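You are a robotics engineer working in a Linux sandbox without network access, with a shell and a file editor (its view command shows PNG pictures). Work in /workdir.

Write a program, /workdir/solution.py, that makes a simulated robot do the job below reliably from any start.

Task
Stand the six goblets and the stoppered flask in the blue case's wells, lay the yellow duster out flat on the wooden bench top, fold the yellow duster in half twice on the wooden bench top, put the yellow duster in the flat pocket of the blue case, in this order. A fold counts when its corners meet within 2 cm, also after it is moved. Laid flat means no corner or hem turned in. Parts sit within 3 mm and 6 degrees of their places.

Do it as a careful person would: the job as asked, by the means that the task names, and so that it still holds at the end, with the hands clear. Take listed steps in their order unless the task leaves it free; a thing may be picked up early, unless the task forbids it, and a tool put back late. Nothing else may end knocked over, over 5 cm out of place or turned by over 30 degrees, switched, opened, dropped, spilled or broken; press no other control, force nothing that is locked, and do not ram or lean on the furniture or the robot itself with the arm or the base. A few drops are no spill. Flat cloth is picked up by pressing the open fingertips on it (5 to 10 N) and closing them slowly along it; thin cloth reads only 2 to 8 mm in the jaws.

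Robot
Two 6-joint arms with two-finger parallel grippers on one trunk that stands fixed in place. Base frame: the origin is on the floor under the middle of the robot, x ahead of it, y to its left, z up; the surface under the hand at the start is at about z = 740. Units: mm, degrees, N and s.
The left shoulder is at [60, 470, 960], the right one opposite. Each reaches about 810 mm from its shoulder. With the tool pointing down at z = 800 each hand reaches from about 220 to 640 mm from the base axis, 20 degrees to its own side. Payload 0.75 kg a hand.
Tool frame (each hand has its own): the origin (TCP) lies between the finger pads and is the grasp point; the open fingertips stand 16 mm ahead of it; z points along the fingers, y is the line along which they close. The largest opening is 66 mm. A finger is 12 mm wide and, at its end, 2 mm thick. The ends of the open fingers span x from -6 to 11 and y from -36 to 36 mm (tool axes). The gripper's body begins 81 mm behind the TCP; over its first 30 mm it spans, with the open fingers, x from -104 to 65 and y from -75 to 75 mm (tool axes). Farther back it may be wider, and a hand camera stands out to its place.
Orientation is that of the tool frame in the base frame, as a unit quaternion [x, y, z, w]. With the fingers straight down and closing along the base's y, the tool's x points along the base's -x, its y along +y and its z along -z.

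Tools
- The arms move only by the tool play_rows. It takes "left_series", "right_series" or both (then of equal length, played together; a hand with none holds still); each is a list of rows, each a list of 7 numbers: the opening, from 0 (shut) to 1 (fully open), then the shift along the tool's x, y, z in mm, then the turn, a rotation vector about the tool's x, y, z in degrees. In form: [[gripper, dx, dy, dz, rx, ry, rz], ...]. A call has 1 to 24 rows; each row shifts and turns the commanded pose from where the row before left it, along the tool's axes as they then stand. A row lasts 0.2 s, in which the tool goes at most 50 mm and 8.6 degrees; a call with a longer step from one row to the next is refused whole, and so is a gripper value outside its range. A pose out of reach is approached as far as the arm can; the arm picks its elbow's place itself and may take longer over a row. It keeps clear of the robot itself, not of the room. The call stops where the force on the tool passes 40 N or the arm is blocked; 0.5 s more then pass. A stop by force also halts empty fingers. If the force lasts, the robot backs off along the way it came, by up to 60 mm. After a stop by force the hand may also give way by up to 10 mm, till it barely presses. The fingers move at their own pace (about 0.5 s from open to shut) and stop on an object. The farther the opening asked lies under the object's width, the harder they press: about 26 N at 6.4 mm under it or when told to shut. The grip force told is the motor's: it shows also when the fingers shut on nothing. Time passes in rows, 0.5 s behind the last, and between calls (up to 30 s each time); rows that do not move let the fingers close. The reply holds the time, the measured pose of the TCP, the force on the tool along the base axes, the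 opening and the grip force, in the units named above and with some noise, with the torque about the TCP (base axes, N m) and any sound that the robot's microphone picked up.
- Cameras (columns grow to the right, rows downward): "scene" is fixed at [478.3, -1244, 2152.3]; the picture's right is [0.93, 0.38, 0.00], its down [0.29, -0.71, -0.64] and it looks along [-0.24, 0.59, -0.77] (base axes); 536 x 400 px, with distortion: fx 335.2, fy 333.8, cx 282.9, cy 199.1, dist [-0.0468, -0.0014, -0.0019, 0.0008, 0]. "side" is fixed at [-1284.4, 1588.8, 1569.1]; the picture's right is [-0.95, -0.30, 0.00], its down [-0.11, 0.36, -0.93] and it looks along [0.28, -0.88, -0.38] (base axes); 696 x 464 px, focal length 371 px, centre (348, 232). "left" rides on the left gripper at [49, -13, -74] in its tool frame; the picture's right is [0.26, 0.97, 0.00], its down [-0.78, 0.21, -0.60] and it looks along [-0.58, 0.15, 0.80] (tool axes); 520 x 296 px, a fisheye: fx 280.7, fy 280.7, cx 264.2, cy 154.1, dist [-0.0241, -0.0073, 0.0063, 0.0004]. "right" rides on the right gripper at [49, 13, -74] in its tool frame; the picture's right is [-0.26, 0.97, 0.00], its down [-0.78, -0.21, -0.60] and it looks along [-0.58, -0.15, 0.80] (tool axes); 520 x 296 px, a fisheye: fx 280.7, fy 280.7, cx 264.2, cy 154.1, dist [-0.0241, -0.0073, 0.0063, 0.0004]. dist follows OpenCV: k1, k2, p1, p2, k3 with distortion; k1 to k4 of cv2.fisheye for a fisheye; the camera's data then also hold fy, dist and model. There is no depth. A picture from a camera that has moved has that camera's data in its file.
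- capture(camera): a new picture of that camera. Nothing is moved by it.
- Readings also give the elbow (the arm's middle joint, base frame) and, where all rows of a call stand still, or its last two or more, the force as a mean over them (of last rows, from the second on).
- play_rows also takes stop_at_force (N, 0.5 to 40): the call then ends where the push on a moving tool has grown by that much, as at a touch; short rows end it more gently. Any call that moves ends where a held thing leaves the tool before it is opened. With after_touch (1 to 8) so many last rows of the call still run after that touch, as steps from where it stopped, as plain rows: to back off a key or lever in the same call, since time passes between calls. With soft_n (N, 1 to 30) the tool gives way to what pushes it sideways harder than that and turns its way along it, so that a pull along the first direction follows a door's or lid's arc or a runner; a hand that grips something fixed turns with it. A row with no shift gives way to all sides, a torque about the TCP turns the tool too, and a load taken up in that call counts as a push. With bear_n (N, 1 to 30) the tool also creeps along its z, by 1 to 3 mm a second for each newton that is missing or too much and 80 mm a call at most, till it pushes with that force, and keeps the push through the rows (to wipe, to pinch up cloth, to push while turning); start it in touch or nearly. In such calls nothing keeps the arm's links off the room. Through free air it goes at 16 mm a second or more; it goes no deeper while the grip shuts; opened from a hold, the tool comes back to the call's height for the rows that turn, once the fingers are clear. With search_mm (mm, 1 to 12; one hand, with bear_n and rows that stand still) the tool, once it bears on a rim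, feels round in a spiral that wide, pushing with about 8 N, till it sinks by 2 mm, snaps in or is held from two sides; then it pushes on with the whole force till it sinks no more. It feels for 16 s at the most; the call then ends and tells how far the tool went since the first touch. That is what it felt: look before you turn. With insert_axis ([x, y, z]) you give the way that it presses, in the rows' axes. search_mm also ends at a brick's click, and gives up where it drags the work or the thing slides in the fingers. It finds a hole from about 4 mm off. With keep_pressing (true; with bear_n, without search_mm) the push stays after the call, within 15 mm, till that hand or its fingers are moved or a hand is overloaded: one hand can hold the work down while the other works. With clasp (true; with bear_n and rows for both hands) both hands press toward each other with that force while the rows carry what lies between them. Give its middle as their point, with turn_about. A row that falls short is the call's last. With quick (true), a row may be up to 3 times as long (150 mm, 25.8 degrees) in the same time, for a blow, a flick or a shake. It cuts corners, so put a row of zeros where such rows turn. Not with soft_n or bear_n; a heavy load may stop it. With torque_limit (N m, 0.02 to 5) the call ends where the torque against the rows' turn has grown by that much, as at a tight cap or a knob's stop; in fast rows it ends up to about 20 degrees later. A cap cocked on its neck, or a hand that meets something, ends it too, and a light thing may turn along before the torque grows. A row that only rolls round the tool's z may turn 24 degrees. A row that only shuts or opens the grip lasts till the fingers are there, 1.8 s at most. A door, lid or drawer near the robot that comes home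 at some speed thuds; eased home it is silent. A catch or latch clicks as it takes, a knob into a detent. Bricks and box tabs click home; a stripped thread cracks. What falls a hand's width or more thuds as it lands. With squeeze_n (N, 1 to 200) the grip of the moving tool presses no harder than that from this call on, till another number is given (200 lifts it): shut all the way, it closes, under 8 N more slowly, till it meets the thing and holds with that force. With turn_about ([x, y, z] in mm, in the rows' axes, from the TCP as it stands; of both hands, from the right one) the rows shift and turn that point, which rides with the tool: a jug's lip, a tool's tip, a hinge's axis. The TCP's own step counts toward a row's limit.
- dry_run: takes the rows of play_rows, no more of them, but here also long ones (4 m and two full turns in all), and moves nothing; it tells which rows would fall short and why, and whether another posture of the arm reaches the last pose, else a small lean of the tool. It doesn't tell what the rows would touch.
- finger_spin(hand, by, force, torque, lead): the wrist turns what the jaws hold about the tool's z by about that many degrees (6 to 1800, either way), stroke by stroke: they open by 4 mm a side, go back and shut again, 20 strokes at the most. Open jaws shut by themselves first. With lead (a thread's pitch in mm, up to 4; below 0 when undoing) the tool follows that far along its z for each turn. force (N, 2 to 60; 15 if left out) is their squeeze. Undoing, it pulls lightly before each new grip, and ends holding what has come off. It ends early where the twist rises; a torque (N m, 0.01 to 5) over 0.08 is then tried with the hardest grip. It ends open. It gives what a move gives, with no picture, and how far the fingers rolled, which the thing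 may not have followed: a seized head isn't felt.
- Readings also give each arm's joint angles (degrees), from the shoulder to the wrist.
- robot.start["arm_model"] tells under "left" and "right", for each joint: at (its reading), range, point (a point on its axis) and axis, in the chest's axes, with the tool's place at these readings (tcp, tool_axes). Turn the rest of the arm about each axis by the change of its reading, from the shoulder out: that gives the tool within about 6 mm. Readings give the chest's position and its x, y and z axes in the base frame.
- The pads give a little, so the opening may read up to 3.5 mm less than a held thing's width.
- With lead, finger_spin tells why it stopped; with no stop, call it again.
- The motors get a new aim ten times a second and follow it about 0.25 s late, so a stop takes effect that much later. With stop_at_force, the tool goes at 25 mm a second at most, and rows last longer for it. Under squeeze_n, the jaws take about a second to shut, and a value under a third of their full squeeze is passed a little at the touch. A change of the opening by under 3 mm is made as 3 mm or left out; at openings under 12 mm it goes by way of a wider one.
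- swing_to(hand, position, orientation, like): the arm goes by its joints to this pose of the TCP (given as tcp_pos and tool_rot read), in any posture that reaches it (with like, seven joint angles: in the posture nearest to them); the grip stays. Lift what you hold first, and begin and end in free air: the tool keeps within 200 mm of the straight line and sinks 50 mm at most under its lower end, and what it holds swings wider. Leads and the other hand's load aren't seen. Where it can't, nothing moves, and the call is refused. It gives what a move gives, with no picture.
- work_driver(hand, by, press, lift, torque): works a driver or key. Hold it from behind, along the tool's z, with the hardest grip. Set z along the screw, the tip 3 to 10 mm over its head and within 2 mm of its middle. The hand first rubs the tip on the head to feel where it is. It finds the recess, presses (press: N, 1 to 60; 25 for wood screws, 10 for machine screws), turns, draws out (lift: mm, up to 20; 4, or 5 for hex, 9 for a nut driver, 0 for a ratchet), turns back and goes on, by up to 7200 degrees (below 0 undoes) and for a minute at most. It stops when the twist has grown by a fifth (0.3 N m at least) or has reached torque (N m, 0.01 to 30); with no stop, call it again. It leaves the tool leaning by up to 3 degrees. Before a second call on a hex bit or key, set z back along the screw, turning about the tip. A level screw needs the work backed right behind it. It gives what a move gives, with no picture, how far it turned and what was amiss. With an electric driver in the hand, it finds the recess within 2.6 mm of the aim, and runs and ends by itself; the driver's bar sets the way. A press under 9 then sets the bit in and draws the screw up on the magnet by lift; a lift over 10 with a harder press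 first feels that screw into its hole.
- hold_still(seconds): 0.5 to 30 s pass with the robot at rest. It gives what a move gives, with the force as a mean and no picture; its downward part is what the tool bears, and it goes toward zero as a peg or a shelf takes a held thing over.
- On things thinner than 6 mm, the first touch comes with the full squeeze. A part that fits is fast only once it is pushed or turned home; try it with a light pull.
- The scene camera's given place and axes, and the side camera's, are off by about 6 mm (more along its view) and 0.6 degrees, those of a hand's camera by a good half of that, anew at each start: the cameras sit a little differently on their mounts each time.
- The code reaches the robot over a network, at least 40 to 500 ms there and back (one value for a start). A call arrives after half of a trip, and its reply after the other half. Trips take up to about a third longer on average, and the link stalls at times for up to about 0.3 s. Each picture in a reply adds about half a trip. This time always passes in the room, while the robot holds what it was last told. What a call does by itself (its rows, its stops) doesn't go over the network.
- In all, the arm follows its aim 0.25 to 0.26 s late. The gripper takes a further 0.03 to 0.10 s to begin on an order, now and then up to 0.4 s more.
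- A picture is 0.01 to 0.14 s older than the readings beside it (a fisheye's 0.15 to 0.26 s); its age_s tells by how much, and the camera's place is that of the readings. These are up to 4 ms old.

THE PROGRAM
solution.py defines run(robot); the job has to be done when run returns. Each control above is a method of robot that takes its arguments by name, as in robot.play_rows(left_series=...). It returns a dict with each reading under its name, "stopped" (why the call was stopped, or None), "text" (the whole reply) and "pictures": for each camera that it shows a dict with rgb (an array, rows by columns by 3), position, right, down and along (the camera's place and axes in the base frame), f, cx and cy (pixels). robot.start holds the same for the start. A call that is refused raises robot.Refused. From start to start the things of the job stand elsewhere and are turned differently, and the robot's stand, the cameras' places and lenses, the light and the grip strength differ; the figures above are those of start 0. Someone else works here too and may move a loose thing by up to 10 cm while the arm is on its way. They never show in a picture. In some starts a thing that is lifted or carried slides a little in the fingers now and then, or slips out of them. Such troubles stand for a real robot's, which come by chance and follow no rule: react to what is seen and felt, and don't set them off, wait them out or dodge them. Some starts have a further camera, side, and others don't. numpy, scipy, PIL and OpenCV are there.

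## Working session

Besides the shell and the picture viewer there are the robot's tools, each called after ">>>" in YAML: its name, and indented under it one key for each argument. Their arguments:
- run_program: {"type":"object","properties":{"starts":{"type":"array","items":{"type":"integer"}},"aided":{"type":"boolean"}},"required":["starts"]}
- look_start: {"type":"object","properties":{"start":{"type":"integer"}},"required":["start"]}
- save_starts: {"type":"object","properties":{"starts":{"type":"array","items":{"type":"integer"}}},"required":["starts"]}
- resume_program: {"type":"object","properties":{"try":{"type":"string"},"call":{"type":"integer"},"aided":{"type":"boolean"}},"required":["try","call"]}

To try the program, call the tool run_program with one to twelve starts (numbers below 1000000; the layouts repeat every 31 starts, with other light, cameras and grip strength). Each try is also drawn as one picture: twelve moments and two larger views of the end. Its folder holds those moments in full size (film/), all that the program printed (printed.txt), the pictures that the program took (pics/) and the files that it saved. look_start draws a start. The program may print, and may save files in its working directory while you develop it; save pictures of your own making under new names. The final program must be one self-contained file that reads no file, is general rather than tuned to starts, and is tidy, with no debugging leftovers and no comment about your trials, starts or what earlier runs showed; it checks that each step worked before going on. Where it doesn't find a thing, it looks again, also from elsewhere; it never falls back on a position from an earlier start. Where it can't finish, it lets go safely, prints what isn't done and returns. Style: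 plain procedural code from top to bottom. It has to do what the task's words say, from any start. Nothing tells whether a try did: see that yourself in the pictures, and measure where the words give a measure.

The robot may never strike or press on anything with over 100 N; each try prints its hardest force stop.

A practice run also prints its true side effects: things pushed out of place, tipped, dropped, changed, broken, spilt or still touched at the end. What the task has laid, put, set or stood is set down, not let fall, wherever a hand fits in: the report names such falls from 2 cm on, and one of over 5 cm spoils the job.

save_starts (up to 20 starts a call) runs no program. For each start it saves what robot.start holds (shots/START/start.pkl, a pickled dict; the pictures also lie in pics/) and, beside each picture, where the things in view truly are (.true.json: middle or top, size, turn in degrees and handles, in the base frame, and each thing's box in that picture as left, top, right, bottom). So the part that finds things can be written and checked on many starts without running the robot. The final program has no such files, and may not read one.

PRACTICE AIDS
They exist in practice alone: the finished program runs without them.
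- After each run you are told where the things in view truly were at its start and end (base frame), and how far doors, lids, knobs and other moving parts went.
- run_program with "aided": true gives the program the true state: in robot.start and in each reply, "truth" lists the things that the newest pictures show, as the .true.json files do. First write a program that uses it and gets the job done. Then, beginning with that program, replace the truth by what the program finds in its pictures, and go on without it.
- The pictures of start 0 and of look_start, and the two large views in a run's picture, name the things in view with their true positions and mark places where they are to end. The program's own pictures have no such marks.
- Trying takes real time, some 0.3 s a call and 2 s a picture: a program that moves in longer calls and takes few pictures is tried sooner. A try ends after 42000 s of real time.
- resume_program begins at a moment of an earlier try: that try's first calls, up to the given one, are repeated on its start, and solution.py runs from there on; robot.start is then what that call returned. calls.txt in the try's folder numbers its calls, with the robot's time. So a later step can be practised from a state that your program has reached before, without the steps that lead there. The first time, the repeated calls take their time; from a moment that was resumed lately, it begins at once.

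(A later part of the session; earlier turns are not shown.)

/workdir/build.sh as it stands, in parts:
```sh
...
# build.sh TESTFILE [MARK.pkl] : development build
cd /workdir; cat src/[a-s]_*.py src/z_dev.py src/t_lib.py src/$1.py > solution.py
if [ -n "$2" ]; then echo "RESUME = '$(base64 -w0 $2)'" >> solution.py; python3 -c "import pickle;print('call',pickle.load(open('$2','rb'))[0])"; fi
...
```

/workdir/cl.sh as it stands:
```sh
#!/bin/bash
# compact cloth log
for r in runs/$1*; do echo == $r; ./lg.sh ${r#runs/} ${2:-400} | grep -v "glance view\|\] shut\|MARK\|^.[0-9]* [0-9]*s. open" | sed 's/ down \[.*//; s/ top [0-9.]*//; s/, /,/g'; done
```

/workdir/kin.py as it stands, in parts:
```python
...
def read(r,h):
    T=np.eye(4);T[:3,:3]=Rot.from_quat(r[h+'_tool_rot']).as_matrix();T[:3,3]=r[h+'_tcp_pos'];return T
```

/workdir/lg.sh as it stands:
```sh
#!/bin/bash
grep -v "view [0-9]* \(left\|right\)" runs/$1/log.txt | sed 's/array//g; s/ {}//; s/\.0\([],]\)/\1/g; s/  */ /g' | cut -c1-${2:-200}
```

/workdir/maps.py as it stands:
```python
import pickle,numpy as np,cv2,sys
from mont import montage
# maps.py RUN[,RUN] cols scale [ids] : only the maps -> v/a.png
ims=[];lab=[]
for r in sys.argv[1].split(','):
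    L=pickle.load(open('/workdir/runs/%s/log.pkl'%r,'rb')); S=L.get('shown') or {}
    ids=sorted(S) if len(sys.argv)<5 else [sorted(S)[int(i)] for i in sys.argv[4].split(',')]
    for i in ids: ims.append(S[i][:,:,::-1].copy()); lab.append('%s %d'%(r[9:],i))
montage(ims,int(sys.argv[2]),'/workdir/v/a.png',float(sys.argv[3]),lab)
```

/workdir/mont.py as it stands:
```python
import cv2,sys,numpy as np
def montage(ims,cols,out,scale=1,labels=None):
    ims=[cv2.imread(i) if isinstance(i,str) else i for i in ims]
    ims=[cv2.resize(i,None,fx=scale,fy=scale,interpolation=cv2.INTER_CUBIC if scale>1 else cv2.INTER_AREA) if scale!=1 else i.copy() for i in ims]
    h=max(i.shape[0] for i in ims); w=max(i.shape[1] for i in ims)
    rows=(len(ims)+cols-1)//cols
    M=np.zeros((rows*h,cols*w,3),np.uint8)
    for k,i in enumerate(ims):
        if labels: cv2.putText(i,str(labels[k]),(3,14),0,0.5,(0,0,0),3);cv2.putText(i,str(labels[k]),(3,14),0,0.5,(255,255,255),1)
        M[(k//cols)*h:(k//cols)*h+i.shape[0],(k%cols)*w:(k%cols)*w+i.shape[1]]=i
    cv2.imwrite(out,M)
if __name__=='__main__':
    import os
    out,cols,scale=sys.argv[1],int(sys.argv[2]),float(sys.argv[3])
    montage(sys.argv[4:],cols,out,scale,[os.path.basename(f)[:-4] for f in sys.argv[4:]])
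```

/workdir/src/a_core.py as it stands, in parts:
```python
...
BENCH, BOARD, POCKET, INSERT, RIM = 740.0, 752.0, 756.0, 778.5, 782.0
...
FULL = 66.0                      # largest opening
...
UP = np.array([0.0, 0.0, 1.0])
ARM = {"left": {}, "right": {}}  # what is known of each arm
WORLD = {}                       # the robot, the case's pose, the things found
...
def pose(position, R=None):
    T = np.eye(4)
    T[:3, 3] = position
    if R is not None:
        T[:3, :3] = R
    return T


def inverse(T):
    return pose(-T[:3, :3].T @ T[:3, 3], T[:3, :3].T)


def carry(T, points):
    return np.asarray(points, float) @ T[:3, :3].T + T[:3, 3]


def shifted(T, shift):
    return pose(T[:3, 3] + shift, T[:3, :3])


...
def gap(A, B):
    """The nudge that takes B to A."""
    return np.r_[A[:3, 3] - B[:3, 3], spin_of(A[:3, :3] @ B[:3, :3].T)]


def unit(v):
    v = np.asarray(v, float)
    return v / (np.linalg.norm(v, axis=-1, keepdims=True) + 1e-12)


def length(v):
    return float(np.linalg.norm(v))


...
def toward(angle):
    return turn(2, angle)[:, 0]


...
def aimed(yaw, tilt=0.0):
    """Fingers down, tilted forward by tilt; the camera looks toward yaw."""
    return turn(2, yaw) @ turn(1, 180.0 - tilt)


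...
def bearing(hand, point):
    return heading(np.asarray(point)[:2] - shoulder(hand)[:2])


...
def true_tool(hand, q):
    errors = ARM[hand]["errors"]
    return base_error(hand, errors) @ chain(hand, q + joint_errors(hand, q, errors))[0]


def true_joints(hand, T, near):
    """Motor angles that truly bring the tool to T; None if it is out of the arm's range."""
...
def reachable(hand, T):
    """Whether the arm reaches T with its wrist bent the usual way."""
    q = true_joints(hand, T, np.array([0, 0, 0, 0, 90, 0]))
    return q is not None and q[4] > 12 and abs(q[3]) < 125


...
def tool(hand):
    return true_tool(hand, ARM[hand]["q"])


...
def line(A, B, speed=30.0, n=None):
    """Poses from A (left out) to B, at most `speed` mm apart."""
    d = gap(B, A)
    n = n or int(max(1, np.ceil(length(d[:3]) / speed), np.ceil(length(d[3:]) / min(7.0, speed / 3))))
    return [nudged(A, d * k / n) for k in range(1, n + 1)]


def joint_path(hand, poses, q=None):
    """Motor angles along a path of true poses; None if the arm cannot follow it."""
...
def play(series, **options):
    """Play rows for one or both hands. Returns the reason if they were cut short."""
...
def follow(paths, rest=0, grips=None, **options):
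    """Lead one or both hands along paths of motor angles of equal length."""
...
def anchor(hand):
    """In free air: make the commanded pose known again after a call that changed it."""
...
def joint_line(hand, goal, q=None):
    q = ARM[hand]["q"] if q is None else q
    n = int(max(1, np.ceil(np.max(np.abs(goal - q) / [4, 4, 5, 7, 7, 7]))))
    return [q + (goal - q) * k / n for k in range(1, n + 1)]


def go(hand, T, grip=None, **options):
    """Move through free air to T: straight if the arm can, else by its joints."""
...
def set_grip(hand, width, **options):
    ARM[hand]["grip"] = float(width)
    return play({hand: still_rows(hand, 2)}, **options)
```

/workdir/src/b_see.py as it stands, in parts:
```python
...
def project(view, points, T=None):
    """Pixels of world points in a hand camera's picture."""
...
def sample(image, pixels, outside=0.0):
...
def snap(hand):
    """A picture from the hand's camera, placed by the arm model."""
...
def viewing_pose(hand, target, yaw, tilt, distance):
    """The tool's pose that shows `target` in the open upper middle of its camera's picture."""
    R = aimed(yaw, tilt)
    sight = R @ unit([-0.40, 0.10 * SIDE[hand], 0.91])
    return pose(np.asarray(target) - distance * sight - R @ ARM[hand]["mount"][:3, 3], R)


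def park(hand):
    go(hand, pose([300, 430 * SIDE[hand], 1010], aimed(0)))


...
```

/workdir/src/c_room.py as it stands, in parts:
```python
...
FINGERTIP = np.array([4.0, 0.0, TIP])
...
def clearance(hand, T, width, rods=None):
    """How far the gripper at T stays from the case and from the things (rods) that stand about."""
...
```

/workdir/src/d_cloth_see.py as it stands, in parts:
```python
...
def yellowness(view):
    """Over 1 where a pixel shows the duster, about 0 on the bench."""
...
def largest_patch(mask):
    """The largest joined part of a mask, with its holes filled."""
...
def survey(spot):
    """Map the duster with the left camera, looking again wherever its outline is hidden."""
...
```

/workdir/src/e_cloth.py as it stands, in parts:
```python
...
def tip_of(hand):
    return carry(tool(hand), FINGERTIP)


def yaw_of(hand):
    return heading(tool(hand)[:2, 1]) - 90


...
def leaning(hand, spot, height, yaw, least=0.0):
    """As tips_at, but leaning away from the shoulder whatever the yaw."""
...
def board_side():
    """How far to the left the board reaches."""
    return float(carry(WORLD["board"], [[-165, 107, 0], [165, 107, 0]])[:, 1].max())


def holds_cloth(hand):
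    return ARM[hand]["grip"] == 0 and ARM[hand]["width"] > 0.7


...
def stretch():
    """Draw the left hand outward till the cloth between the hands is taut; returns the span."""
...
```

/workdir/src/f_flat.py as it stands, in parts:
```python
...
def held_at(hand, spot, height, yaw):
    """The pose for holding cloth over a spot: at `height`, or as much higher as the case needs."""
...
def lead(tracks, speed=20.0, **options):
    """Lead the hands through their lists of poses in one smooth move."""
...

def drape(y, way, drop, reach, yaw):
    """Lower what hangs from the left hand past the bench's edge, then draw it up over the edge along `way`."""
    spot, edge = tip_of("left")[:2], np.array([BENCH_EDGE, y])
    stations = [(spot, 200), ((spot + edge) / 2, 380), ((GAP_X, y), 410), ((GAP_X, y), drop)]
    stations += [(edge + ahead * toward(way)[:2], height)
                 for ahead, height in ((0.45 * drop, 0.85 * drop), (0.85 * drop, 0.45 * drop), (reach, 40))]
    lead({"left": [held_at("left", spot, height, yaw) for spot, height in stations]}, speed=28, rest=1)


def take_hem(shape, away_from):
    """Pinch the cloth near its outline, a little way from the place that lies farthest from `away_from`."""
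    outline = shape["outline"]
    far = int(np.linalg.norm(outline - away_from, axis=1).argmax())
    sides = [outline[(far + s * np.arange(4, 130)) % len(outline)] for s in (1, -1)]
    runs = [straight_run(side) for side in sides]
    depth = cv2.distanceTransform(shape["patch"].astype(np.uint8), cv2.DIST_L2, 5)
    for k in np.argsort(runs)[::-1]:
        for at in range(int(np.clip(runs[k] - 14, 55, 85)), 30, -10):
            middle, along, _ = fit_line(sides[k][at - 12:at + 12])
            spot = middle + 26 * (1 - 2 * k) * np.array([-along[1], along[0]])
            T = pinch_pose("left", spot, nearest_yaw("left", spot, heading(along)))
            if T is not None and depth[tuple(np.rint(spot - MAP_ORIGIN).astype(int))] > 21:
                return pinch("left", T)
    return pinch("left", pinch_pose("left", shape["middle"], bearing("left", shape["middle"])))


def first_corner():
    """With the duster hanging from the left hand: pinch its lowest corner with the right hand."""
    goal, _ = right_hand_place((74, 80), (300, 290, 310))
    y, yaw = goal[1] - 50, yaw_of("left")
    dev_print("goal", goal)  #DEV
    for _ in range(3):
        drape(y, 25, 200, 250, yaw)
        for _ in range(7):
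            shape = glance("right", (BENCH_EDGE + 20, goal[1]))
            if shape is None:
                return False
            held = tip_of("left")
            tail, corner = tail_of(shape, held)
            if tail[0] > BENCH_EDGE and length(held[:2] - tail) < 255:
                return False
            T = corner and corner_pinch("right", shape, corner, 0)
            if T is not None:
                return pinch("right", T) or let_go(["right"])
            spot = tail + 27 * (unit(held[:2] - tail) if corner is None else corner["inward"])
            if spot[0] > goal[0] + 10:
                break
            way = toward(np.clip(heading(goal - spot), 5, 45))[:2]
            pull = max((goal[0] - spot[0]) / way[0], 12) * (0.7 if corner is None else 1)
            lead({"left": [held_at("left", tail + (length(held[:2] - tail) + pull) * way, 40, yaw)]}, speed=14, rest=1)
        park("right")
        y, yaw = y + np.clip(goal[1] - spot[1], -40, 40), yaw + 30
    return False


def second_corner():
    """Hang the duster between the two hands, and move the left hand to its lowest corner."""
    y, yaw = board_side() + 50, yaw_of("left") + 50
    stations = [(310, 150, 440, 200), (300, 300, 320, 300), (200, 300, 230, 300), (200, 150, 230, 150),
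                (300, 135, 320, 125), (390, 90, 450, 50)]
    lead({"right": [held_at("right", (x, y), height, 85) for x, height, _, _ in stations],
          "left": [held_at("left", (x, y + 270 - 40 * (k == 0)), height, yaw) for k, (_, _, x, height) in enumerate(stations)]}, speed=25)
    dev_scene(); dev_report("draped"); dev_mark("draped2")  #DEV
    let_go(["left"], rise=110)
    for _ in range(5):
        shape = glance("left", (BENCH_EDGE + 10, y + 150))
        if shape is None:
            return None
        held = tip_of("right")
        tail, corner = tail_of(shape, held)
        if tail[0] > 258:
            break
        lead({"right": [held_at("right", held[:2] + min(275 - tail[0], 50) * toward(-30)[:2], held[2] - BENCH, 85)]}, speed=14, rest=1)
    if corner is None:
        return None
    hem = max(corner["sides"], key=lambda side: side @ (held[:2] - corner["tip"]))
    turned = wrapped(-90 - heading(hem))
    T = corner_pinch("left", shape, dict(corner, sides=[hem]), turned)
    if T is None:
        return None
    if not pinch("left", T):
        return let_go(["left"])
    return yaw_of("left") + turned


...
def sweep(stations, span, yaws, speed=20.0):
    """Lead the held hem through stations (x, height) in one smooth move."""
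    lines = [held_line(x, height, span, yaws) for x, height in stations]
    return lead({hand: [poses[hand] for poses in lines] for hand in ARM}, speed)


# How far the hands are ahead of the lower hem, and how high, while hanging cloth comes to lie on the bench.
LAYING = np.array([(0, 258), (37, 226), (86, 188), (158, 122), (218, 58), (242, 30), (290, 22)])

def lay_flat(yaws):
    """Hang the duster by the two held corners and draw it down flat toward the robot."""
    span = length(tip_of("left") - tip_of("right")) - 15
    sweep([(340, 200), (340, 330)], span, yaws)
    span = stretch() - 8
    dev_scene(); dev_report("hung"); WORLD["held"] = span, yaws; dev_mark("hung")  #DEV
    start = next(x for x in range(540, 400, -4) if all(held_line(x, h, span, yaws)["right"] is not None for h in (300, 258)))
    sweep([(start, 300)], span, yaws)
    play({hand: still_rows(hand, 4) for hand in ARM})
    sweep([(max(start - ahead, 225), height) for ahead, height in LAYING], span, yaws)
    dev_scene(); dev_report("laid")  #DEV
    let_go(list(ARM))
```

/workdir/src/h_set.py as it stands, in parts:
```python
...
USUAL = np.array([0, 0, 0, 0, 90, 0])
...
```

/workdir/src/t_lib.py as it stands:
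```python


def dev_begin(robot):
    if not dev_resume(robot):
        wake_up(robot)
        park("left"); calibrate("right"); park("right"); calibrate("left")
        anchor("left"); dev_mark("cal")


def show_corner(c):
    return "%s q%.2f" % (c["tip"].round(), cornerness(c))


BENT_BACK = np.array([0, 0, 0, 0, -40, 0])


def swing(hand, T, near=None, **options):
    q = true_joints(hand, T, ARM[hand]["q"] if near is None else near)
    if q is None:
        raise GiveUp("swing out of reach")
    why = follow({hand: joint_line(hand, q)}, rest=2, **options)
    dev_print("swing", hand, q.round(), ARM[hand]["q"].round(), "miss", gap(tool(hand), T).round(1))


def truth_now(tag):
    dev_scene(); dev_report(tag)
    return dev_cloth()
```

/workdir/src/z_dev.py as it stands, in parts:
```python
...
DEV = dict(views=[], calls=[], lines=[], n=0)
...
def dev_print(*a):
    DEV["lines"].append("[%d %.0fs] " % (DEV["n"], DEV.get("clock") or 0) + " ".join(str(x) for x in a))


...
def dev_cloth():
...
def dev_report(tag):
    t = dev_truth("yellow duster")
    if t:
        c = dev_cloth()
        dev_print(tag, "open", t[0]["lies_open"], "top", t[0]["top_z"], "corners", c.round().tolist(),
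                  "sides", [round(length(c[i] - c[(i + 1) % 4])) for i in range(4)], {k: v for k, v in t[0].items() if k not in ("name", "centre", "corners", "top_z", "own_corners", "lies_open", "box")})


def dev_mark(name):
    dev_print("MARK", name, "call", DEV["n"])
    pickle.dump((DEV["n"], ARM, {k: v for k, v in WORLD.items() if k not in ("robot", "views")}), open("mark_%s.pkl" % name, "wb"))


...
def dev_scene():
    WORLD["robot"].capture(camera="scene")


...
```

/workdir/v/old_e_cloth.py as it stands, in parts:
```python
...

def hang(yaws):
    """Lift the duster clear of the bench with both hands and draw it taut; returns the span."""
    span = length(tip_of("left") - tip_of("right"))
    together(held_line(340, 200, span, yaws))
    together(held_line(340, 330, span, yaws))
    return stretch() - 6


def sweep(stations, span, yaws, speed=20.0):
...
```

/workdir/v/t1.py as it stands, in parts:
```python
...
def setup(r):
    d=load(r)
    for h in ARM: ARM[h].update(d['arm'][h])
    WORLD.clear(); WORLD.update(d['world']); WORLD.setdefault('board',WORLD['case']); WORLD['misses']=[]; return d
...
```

```bash
cd /workdir; ./cl.sh 045; python3 maps.py 045_start5,045_start0 6 0.6
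```

```text
== runs/045_start0
[29 40s] map view 11 n 1 area 20119.0 open 0.25
[33 47s] pinch left [526. 333. 744.] yaw 8 tilt 0
[34 50s] stopped: stopped in row 5 (left hand): the held thing left the tool; the commanded pose is now the measured one
[37 59s] goal [300. 55.8]
[43 78s] tail [260. -4.] held [467. 113. 780.] (([260.,-5.]),71,25,[54,39])
[44 78s] A open 0.28 corners [[255,-5,750],[346,121,741],[534,124,758],[393,25,741]] sides [155,189,173,141]
[49 91s] map view 13 n 1 area 25337.0 open 0.32
[52 97s] pinch left [315. 42. 744.] yaw -97 tilt 0
[55 107s] goal [300. 55.8]
[60 123s] tail [259. 71.] held [468. 112. 780.] (([260.,99.]),104,-39,[59,54])
[61 123s] A open 0.3 corners [[410,98,757],[331,96,773],[296,50,743],[271,24,741]] sides [81,65,36,158]
[66 134s] map view 15 n 1 area 24457.0 open 0.31
[69 140s] pinch left [287. 86. 744.] yaw -94 tilt 0
[72 146s] goal [300. 55.8]
[77 161s] tail [220. 104.] held [468. 114. 780.] (([220.,109.]),99,-30,[69,89])
[80 164s] tail [255. 121.] held [504. 129. 778.] (([255.,125.]),98,-32,[69,39])
[81 164s] A open 0.36 corners [[284,74,754],[256,125,741],[409,67,776],[499,91,758]] sides [60,167,95,215]
[83 168s] real time 295
== runs/045_start5
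[33 45s] map view 13 n 1 area 21094.0 open 0.28
[37 53s] pinch left [500. 413. 744.] yaw 6 tilt 0
[40 64s] goal [300. 148.5]
[45 80s] tail [216. 128.] held [471. 203. 780.] (([216.,127.]),95,23,[84,114])
[48 84s] tail [256. 144.] held [516. 193. 779.] (([256.,143.]),92,14,[94,114])
[51 87s] tail [275. 158.] held [538. 169. 780.] (([275.,158.]),94,6,[94,114])
[54 90s] tail [286. 154.] held [549. 181. 780.] (([286.,153.]),91,8,[94,119])
[59 108s] tail [210. 167.] held [469. 195. 781.] (([210.,167.]),53,-15,[119,109])
[62 111s] tail [252. 189.] held [514. 192. 781.] (([252.,189.]),34,-30,[134,29])
[65 115s] tail [279. 184.] held [538. 215. 781.] (([280.,186.]),44,-20,[89,29])
[68 118s] tail [291. 191.] held [552. 208. 781.] (([292.,192.]),45,-22,[79,119])
[73 136s] tail [214. 166.] held [468. 162. 782.] (([214.,166.]),82,-19,[79,19])
[76 140s] tail [257. 178.] held [508. 191. 782.] (([257.,181.]),70,-23,[54,19])
[77 140s] A open 0.3 corners [[255,172,752],[364,189,741],[509,253,763],[354,166,740]] sides [111,161,180,100]
[84 154s] map view 25 n 2 area 25702.0 open 0.32
[88 161s] pinch left [334. 134. 744.] yaw -45 tilt 0
[91 172s] goal [300. 148.5]
[95 186s] tail [206. 160.] held [468. 202. 781.] (([206.,160.]),57,-15,[99,59])
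[98 189s] tail [253. 186.] held [516. 185. 780.] (([253.,187.]),54,-29,[124,54])
[101 192s] tail [279. 178.] held [539. 209. 781.] (([279.,179.]),50,-26,[93,44])
[104 195s] tail [291. 184.] held [553. 203. 780.] (([291.,186.]),60,-26,[49,49])
[109 214s] tail [203. 150.] held [467. 181. 781.] (([203.,150.]),57,-12,[89,64])
[112 217s] tail [252. 173.] held [517. 176. 781.] (([252.,174.]),54,-20,[104,19])
[115 221s] tail [276. 166.] held [538. 198. 781.] (([276.,167.]),57,-15,[89,59])
[118 224s] tail [289. 173.] held [551. 190. 781.] (([289.,176.]),59,-18,[78,34])
[123 242s] tail [207. 93.] held [466. 164. 780.] (([207.,93.]),66,11,[39,24])
[126 247s] tail [284. 96.] held [472. 283. 779.] (([284.,95.]),42,27,[39,54])
[129 250s] tail [294. 105.] held [481. 292. 781.] (([294.,104.]),52,26,[39,49])
[131 253s] A open 0.3 corners [[411,273,758],[370,256,741],[294,103,744],[313,150,741]] sides [48,171,51,159]
[138 263s] map view 38 n 2 area 23510.0 open 0.31
[142 269s] pinch left [329. 169. 744.] yaw -38 tilt 0
[145 277s] goal [300. 148.5]
[149 290s] tail [199. 165.] held [468. 204. 780.] (([213.,246.]),99,-53,[99,39])
[152 294s] tail [211. 155.] held [521. 193. 780.] (([211.,154.]),118,24,[104,64])
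[155 297s] tail [240. 187.] held [566. 186. 779.] (([240.,187.]),100,3,[139,139])
[158 301s] tail [275. 180.] held [599. 221. 780.] (([275.,179.]),100,9,[88,139])
[161 304s] tail [290. 190.] held [613. 211. 780.] (([290.,189.]),96,6,[78,139])
[166 323s] tail [210. 214.] held [465. 166. 779.] (([211.,215.]),93,-41,[69,34])
[169 327s] tail [209. 127.] held [514. 241. 780.] (([209.,126.]),97,26,[104,134])
[172 331s] tail [252. 189.] held [575. 197. 777.] (([252.,189.]),98,8,[104,144])
[175 334s] tail [279. 191.] held [598. 216. 785.] (([279.,191.]),99,11,[88,89])
[178 337s] tail [290. 195.] held [611. 219. 779.] (([290.,194.]),97,9,[77,89])
[183 356s] tail [202. 97.] held [466. 127. 781.] (([209.,193.]),86,-46,[117,44])
[186 360s] tail [212. 90.] held [471. 280. 780.] (([214.,86.]),96,48,[89,144])
[189 364s] tail [247. 134.] held [528. 293. 780.] (([248.,130.]),99,37,[135,149])
[192 369s] tail [283. 212.] held [599. 166. 778.] (([283.,211.]),101,1,[93,156])
[194 373s] A open 0.57 corners [[517,94,741],[282,211,743],[362,193,744],[603,151,764]] sides [262,82,245,106]
[196 376s] real time 753
```

View /workdir/v/a.png

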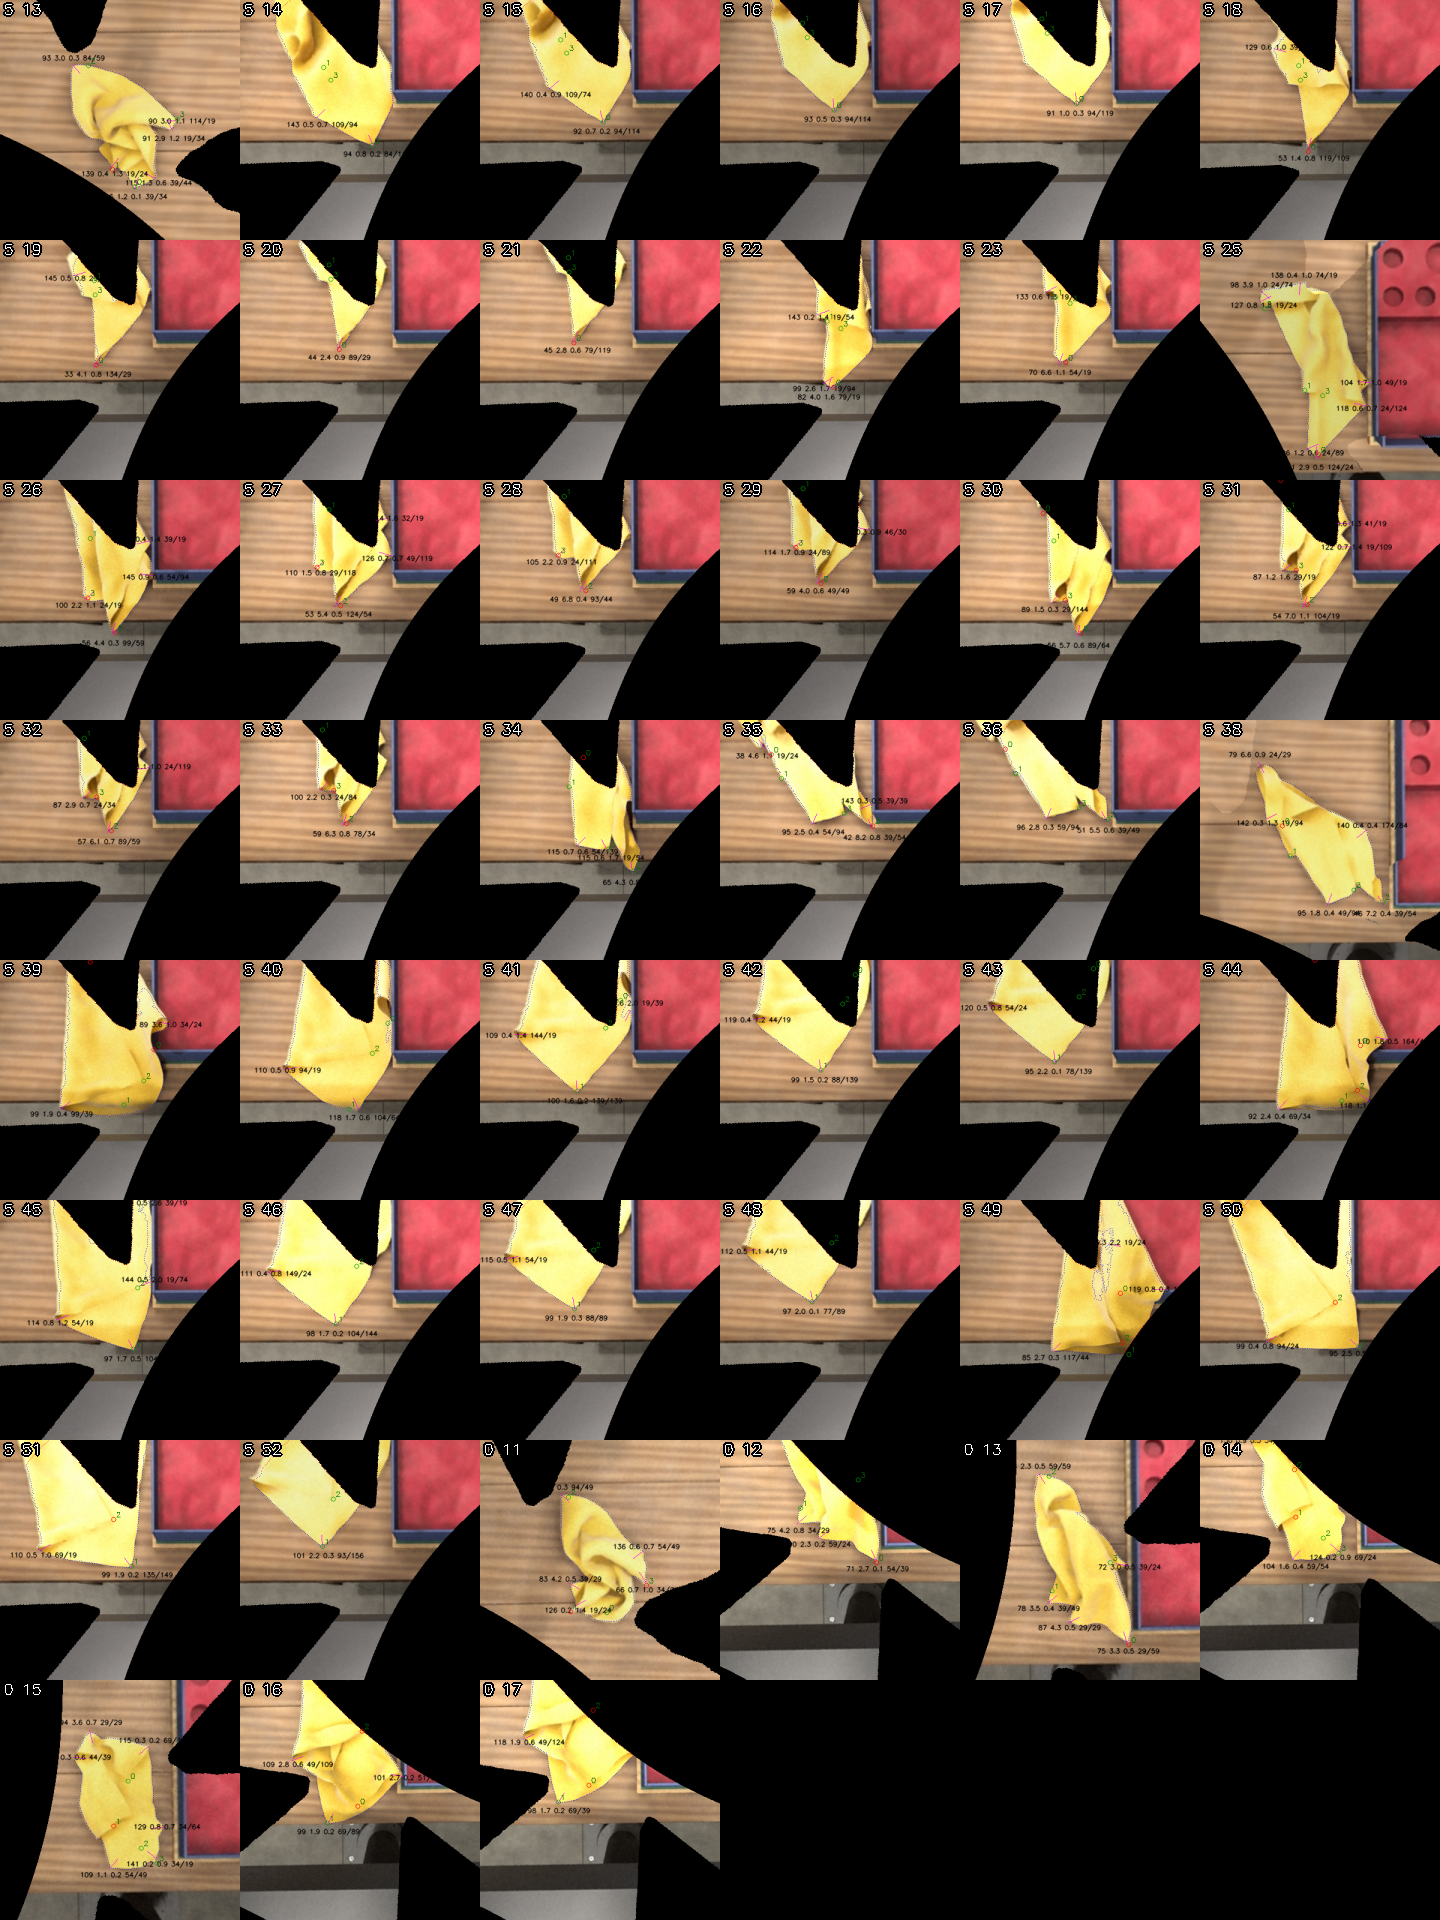

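```bash
cd /workdir
cat >> src/d_cloth_see.py <<'E'


def lowest_corner(middle):
    """Where the hanging duster ends below, by its outlines in three pictures of the right camera; None if unseen."""
    axes = [np.arange(-111.0, 112, 3) + middle[0], np.arange(-111.0, 112, 3) + middle[1], np.arange(-150.0, 150, 3) + middle[2]]
    points = np.stack(np.meshgrid(*axes, indexing="ij"), -1).reshape(-1, 3)
    seen = np.zeros(len(points))
    for swing in (38, 0, -38):
        poses = [viewing_pose("right", middle, bearing("right", middle) + swing, tilt, 280) for tilt in range(54, 20, -3)]
        go("right", next(T for T in poses if reachable("right", T)), grip=FULL, rest=3)
        view = snap("right")
        cloth = largest_patch(yellowness(view) > 1) * 2.0 - 1
        votes = sample(np.where(ARM["right"]["fingers"], 0, cloth).astype(np.float32), project(view, points))
        points, seen = points[votes > -0.6], (seen + (votes > 0))[votes > -0.6]
    points = points[seen >= 2]
    if len(points) < 300:
        return None
    bottom = np.sort(points[:, 2])[5]
    tip = points[points[:, 2] < bottom + 4].mean(0)
    stem = points[(np.abs(points[:, 2] - bottom - 20) < 5) & (np.linalg.norm(points - tip, axis=1) < 45)]
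    dev_print("lowest", tip.round(), bottom, "stem", stem.mean(0).round(), len(stem)); dev_report("truth")  #DEV
    return np.r_[(tip[:2] + 2 * stem[:, :2].mean(0)) / 3, bottom] if len(stem) else None
E
python3 - <<'E'
s=open('src/f_flat.py').read()
a=s.index('def drape('); b=s.index('def take_hem')
s=s[:a]+s[b:]
a=s.index('def first_corner'); b=s.index('def second_corner')
s=s[:a]+'''def swing_joints(hand, goal):
    """Go by the joints to these motor angles, also through the straight wrist."""
    for _ in range(4):
        anchor(hand)
        if not follow({hand: joint_line(hand, goal)}, rest=1):
            return


def first_corner():
    """With the duster hanging from the left hand: clamp its lowest corner from below with the right hand."""
    place, yaw = np.array([380.0, 110.0, 1040.0]), yaw_of("left")
    spot, height = place[:2], 590.0
    lead({"left": [leaning("left", tip_of("left")[:2], 330, yaw)]}, speed=28)
    for _ in range(3):
        lead({"left": [leaning("left", spot, height, yaw)]}, speed=25, rest=5)
        corner = lowest_corner(place)
        if corner is None:
            return False
        R = aimed(bearing("right", corner), 140)
        T = pose(corner + 17 * UP - 4 * R[:, 0] - 3 * R[:, 2], R)
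        path = joint_path("right", line(shifted(T, -90 * R[:, 2]), T, 14), BENT_BACK + true_joints("right", tool("right"), USUAL) * [1, 1, 1, 0, 0, 0])
        if path is None or abs(corner[2] - place[2]) > 60:
            spot, height = spot + (place - corner)[:2], min(height + place[2] - corner[2], 700)
            continue
        back = aimed(bearing("right", corner), 45)
        go("right", pose(corner - 190 * toward(bearing("right", corner)) - 40 * UP, back))
        swing_joints("right", path[0])
        follow({"right": path}, rest=2)
        dev_print("clamp miss", gap(tool("right"), T).round(1), ARM["right"]["q"].round()); snap("right")  #DEV
        clamp("right")
        dev_scene(); dev_print("corners in tool", carry(inverse(tool("right")), dev_cloth()).round().tolist(), ARM["right"]["width"]); dev_mark("clamped")  #DEV
        if holds_cloth("right"):
            return True
        set_grip("right", FULL)
        follow({"right": path[::-1]})
    return False


def clamp(hand):
    ARM[hand]["grip"] = 0.0
    play({hand: [[width / FULL, 0, 0, 0, 0, 0, 0] for width in (54, 42, 30, 18, 6, 0, 0)]})


def swing_level():
    """Bring the two hands from one above the other to side by side, with the cloth between them."""
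    apart, yaw = tip_of("left") - tip_of("right"), yaw_of("left")
    goal = true_joints("right", held_at("right", (320, board_side() + 30), 290, 85), USUAL)
    for _ in range(4):
        path = joint_line("right", goal)
        path = list(np.linspace(ARM["right"]["q"], goal, max(len(path), 20) + 1)[1:])
        now = unit(tip_of("left") - tip_of("right"))
        tips = [carry(true_tool("right", q), FINGERTIP) + (length(apart) - 25) * unit(now + k * ((0.15, 1, 0) - now))
                for q, k in zip(path, np.linspace(0, 1, len(path) + 1)[1:])]
        poses = [leaning("left", tip[:2], tip[2] - BENCH, yaw) for tip in tips]
        if not follow({"right": path, "left": joint_path("left", poses)}):
            return
        for hand in ARM:
            anchor(hand)


'''+s[b:]
a=s.index('    y, yaw = board_side() + 50, yaw_of("left") + 50'); b=s.index('    dev_scene(); dev_report("draped")')
s=s[:a]+'''    y, yaw = board_side() + 45, yaw_of("left")
    span = min(length(tip_of("left") - tip_of("right")), 300)
    stations = [(200, 290, 230, 290), (200, 150, 230, 150), (300, 135, 320, 125), (390, 90, 450, 50)]
    lead({"right": [held_at("right", (x, y), height, 85) for x, height, _, _ in stations],
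          "left": [held_at("left", (x, y + span - 10), height, yaw) for _, _, x, height in stations]}, speed=25)
'''+s[b:]
s=s.replace('''# How far the hands are ahead''','''BENT_BACK = np.array([0, 0, 0, 0, -40, 0])

# How far the hands are ahead''')
s=s.replace('''    span = length(tip_of("left") - tip_of("right")) - 15
    sweep([(340, 200), (340, 330)], span, yaws)
    span = stretch() - 8
    dev_scene(); dev_report("hung"); WORLD["held"] = span, yaws; dev_mark("hung")  #DEV
''','''    span = length(tip_of("left") - tip_of("right"))
''').replace('''def lay_flat(yaws):''','''def hang(yaws):
    """Lift the duster clear of the bench with both hands and draw it taut; returns the span."""
    span = length(tip_of("left") - tip_of("right")) - 15
    sweep([(340, 200), (340, 330)], span, yaws)
    return stretch()


def lay_flat(yaws):''')
open('src/f_flat.py','w').write(s)
s=open('src/t_lib.py').read()
s=s.replace("BENT_BACK = np.array([0, 0, 0, 0, -40, 0])\n","")
open('src/t_lib.py','w').write(s)
E
cat > src/t_s1.py <<'E'

def main(robot):
    dev_begin(robot)
    if not holds_cloth("left") and not holds_cloth("right"):
        park("right")
        shape = survey(np.array([480.0, 330.0]))
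        ok = take_hem(shape, shape["middle"]); dev_mark("P")
        if not ok: return
    if not holds_cloth("right"):
        if not first_corner(): return
    if tip_of("left")[2] > 1150:
        swing_level(); truth_now("level"); snap("right"); dev_mark("level")
    for k in range(2):
        if "yaws" in WORLD: break
        ly = second_corner(); truth_now("C")
        if ly is None: return
        yaws = dict(left=ly, right=85)
        span = hang(yaws); truth_now("hung %d" % span)
        if span < 290: WORLD["yaws"] = yaws
        dev_mark("hung%d" % k)
    lay_flat(WORLD["yaws"])
    park("right"); survey(np.array([370.0, board_side() + 190])); dev_report("flat"); dev_mark("flat")
E
./build.sh t_s1; cat > v/r4.py <<'E'
from t1 import *
d=setup('045_start5'); WORLD['rods']=[]
place=np.array([380.,110,1040])
for sw in (38,0,-38):
    print([t for t in range(54,20,-3) if reachable('right',viewing_pose('right',place,bearing('right',place)+sw,t,280))][:1])
for h in (330,500,590,650,700):
    T=leaning('left',place[:2],h,10); print(h,None if T is None else (round(np.degrees(np.arccos(-T[2,2]))),true_joints('left',T,USUAL).round()))
for dz in (-55,0,55):
  for dy in (-50,0,50):
    c=place+(0,dy,dz); R=aimed(bearing('right',c),140); T=pose(c+17*UP-4*R[:,0]-3*R[:,2],R)
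    p=joint_path('right',line(shifted(T,-90*R[:,2]),T,14),np.array([60,20,80,0,-40,0]))
    B=pose(c-190*toward(bearing('right',c))-40*UP,aimed(bearing('right',c),45))
    print(dz,dy,p and (p[0].round(),p[-1].round()), round(clearance('right',shifted(T,-90*R[:,2]),66)), reachable('right',B), true_joints('right',B,USUAL).round())
E
cd v; python3 r4.py
```

```text
[54]
[54]
[54]
330 (0, array([ 46.,  30.,  41.,   3., 110.,  58.]))
500 (34, array([46., 13., 40.,  4., 94., 58.]))
590 (54, array([45.,  6., 40.,  5., 80., 58.]))
650 (68, array([45.,  3., 41.,  6., 69., 57.]))
700 (80, array([45.,  2., 41.,  6., 58., 57.]))
-55 -50 None -4 False [ 59.  -3. 129.  -4.   9.   7.]
-55 0 None -8 False [ 61.   4. 120.  -3.  11.   6.]
-55 50 None -8 True [ 63.  11. 110.  -2.  13.   6.]
0 -50 None 21 True [ 59.  -9. 123.  -2.  20.   5.]
0 0 None 21 True [ 61.  -1. 114.  -2.  21.   5.]
0 50 None 21 True [ 63.   7. 104.  -2.  23.   5.]
55 -50 None 76 True [ 59. -12. 116.  -2.  31.   5.]
55 0 (array([ 61.,  49.,  86.,  -1., -95.,   3.]), array([ 61.,  50.,  70.,  -1., -80.,   3.])) 76 True [ 61.  -4. 107.  -2.  32.   5.]
55 50 (array([ 63.,  56.,  71.,  -1., -87.,   3.]), array([ 63.,  60.,  49.,  -1., -69.,   3.])) 76 True [63.  4. 97. -1. 33.  5.]
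```

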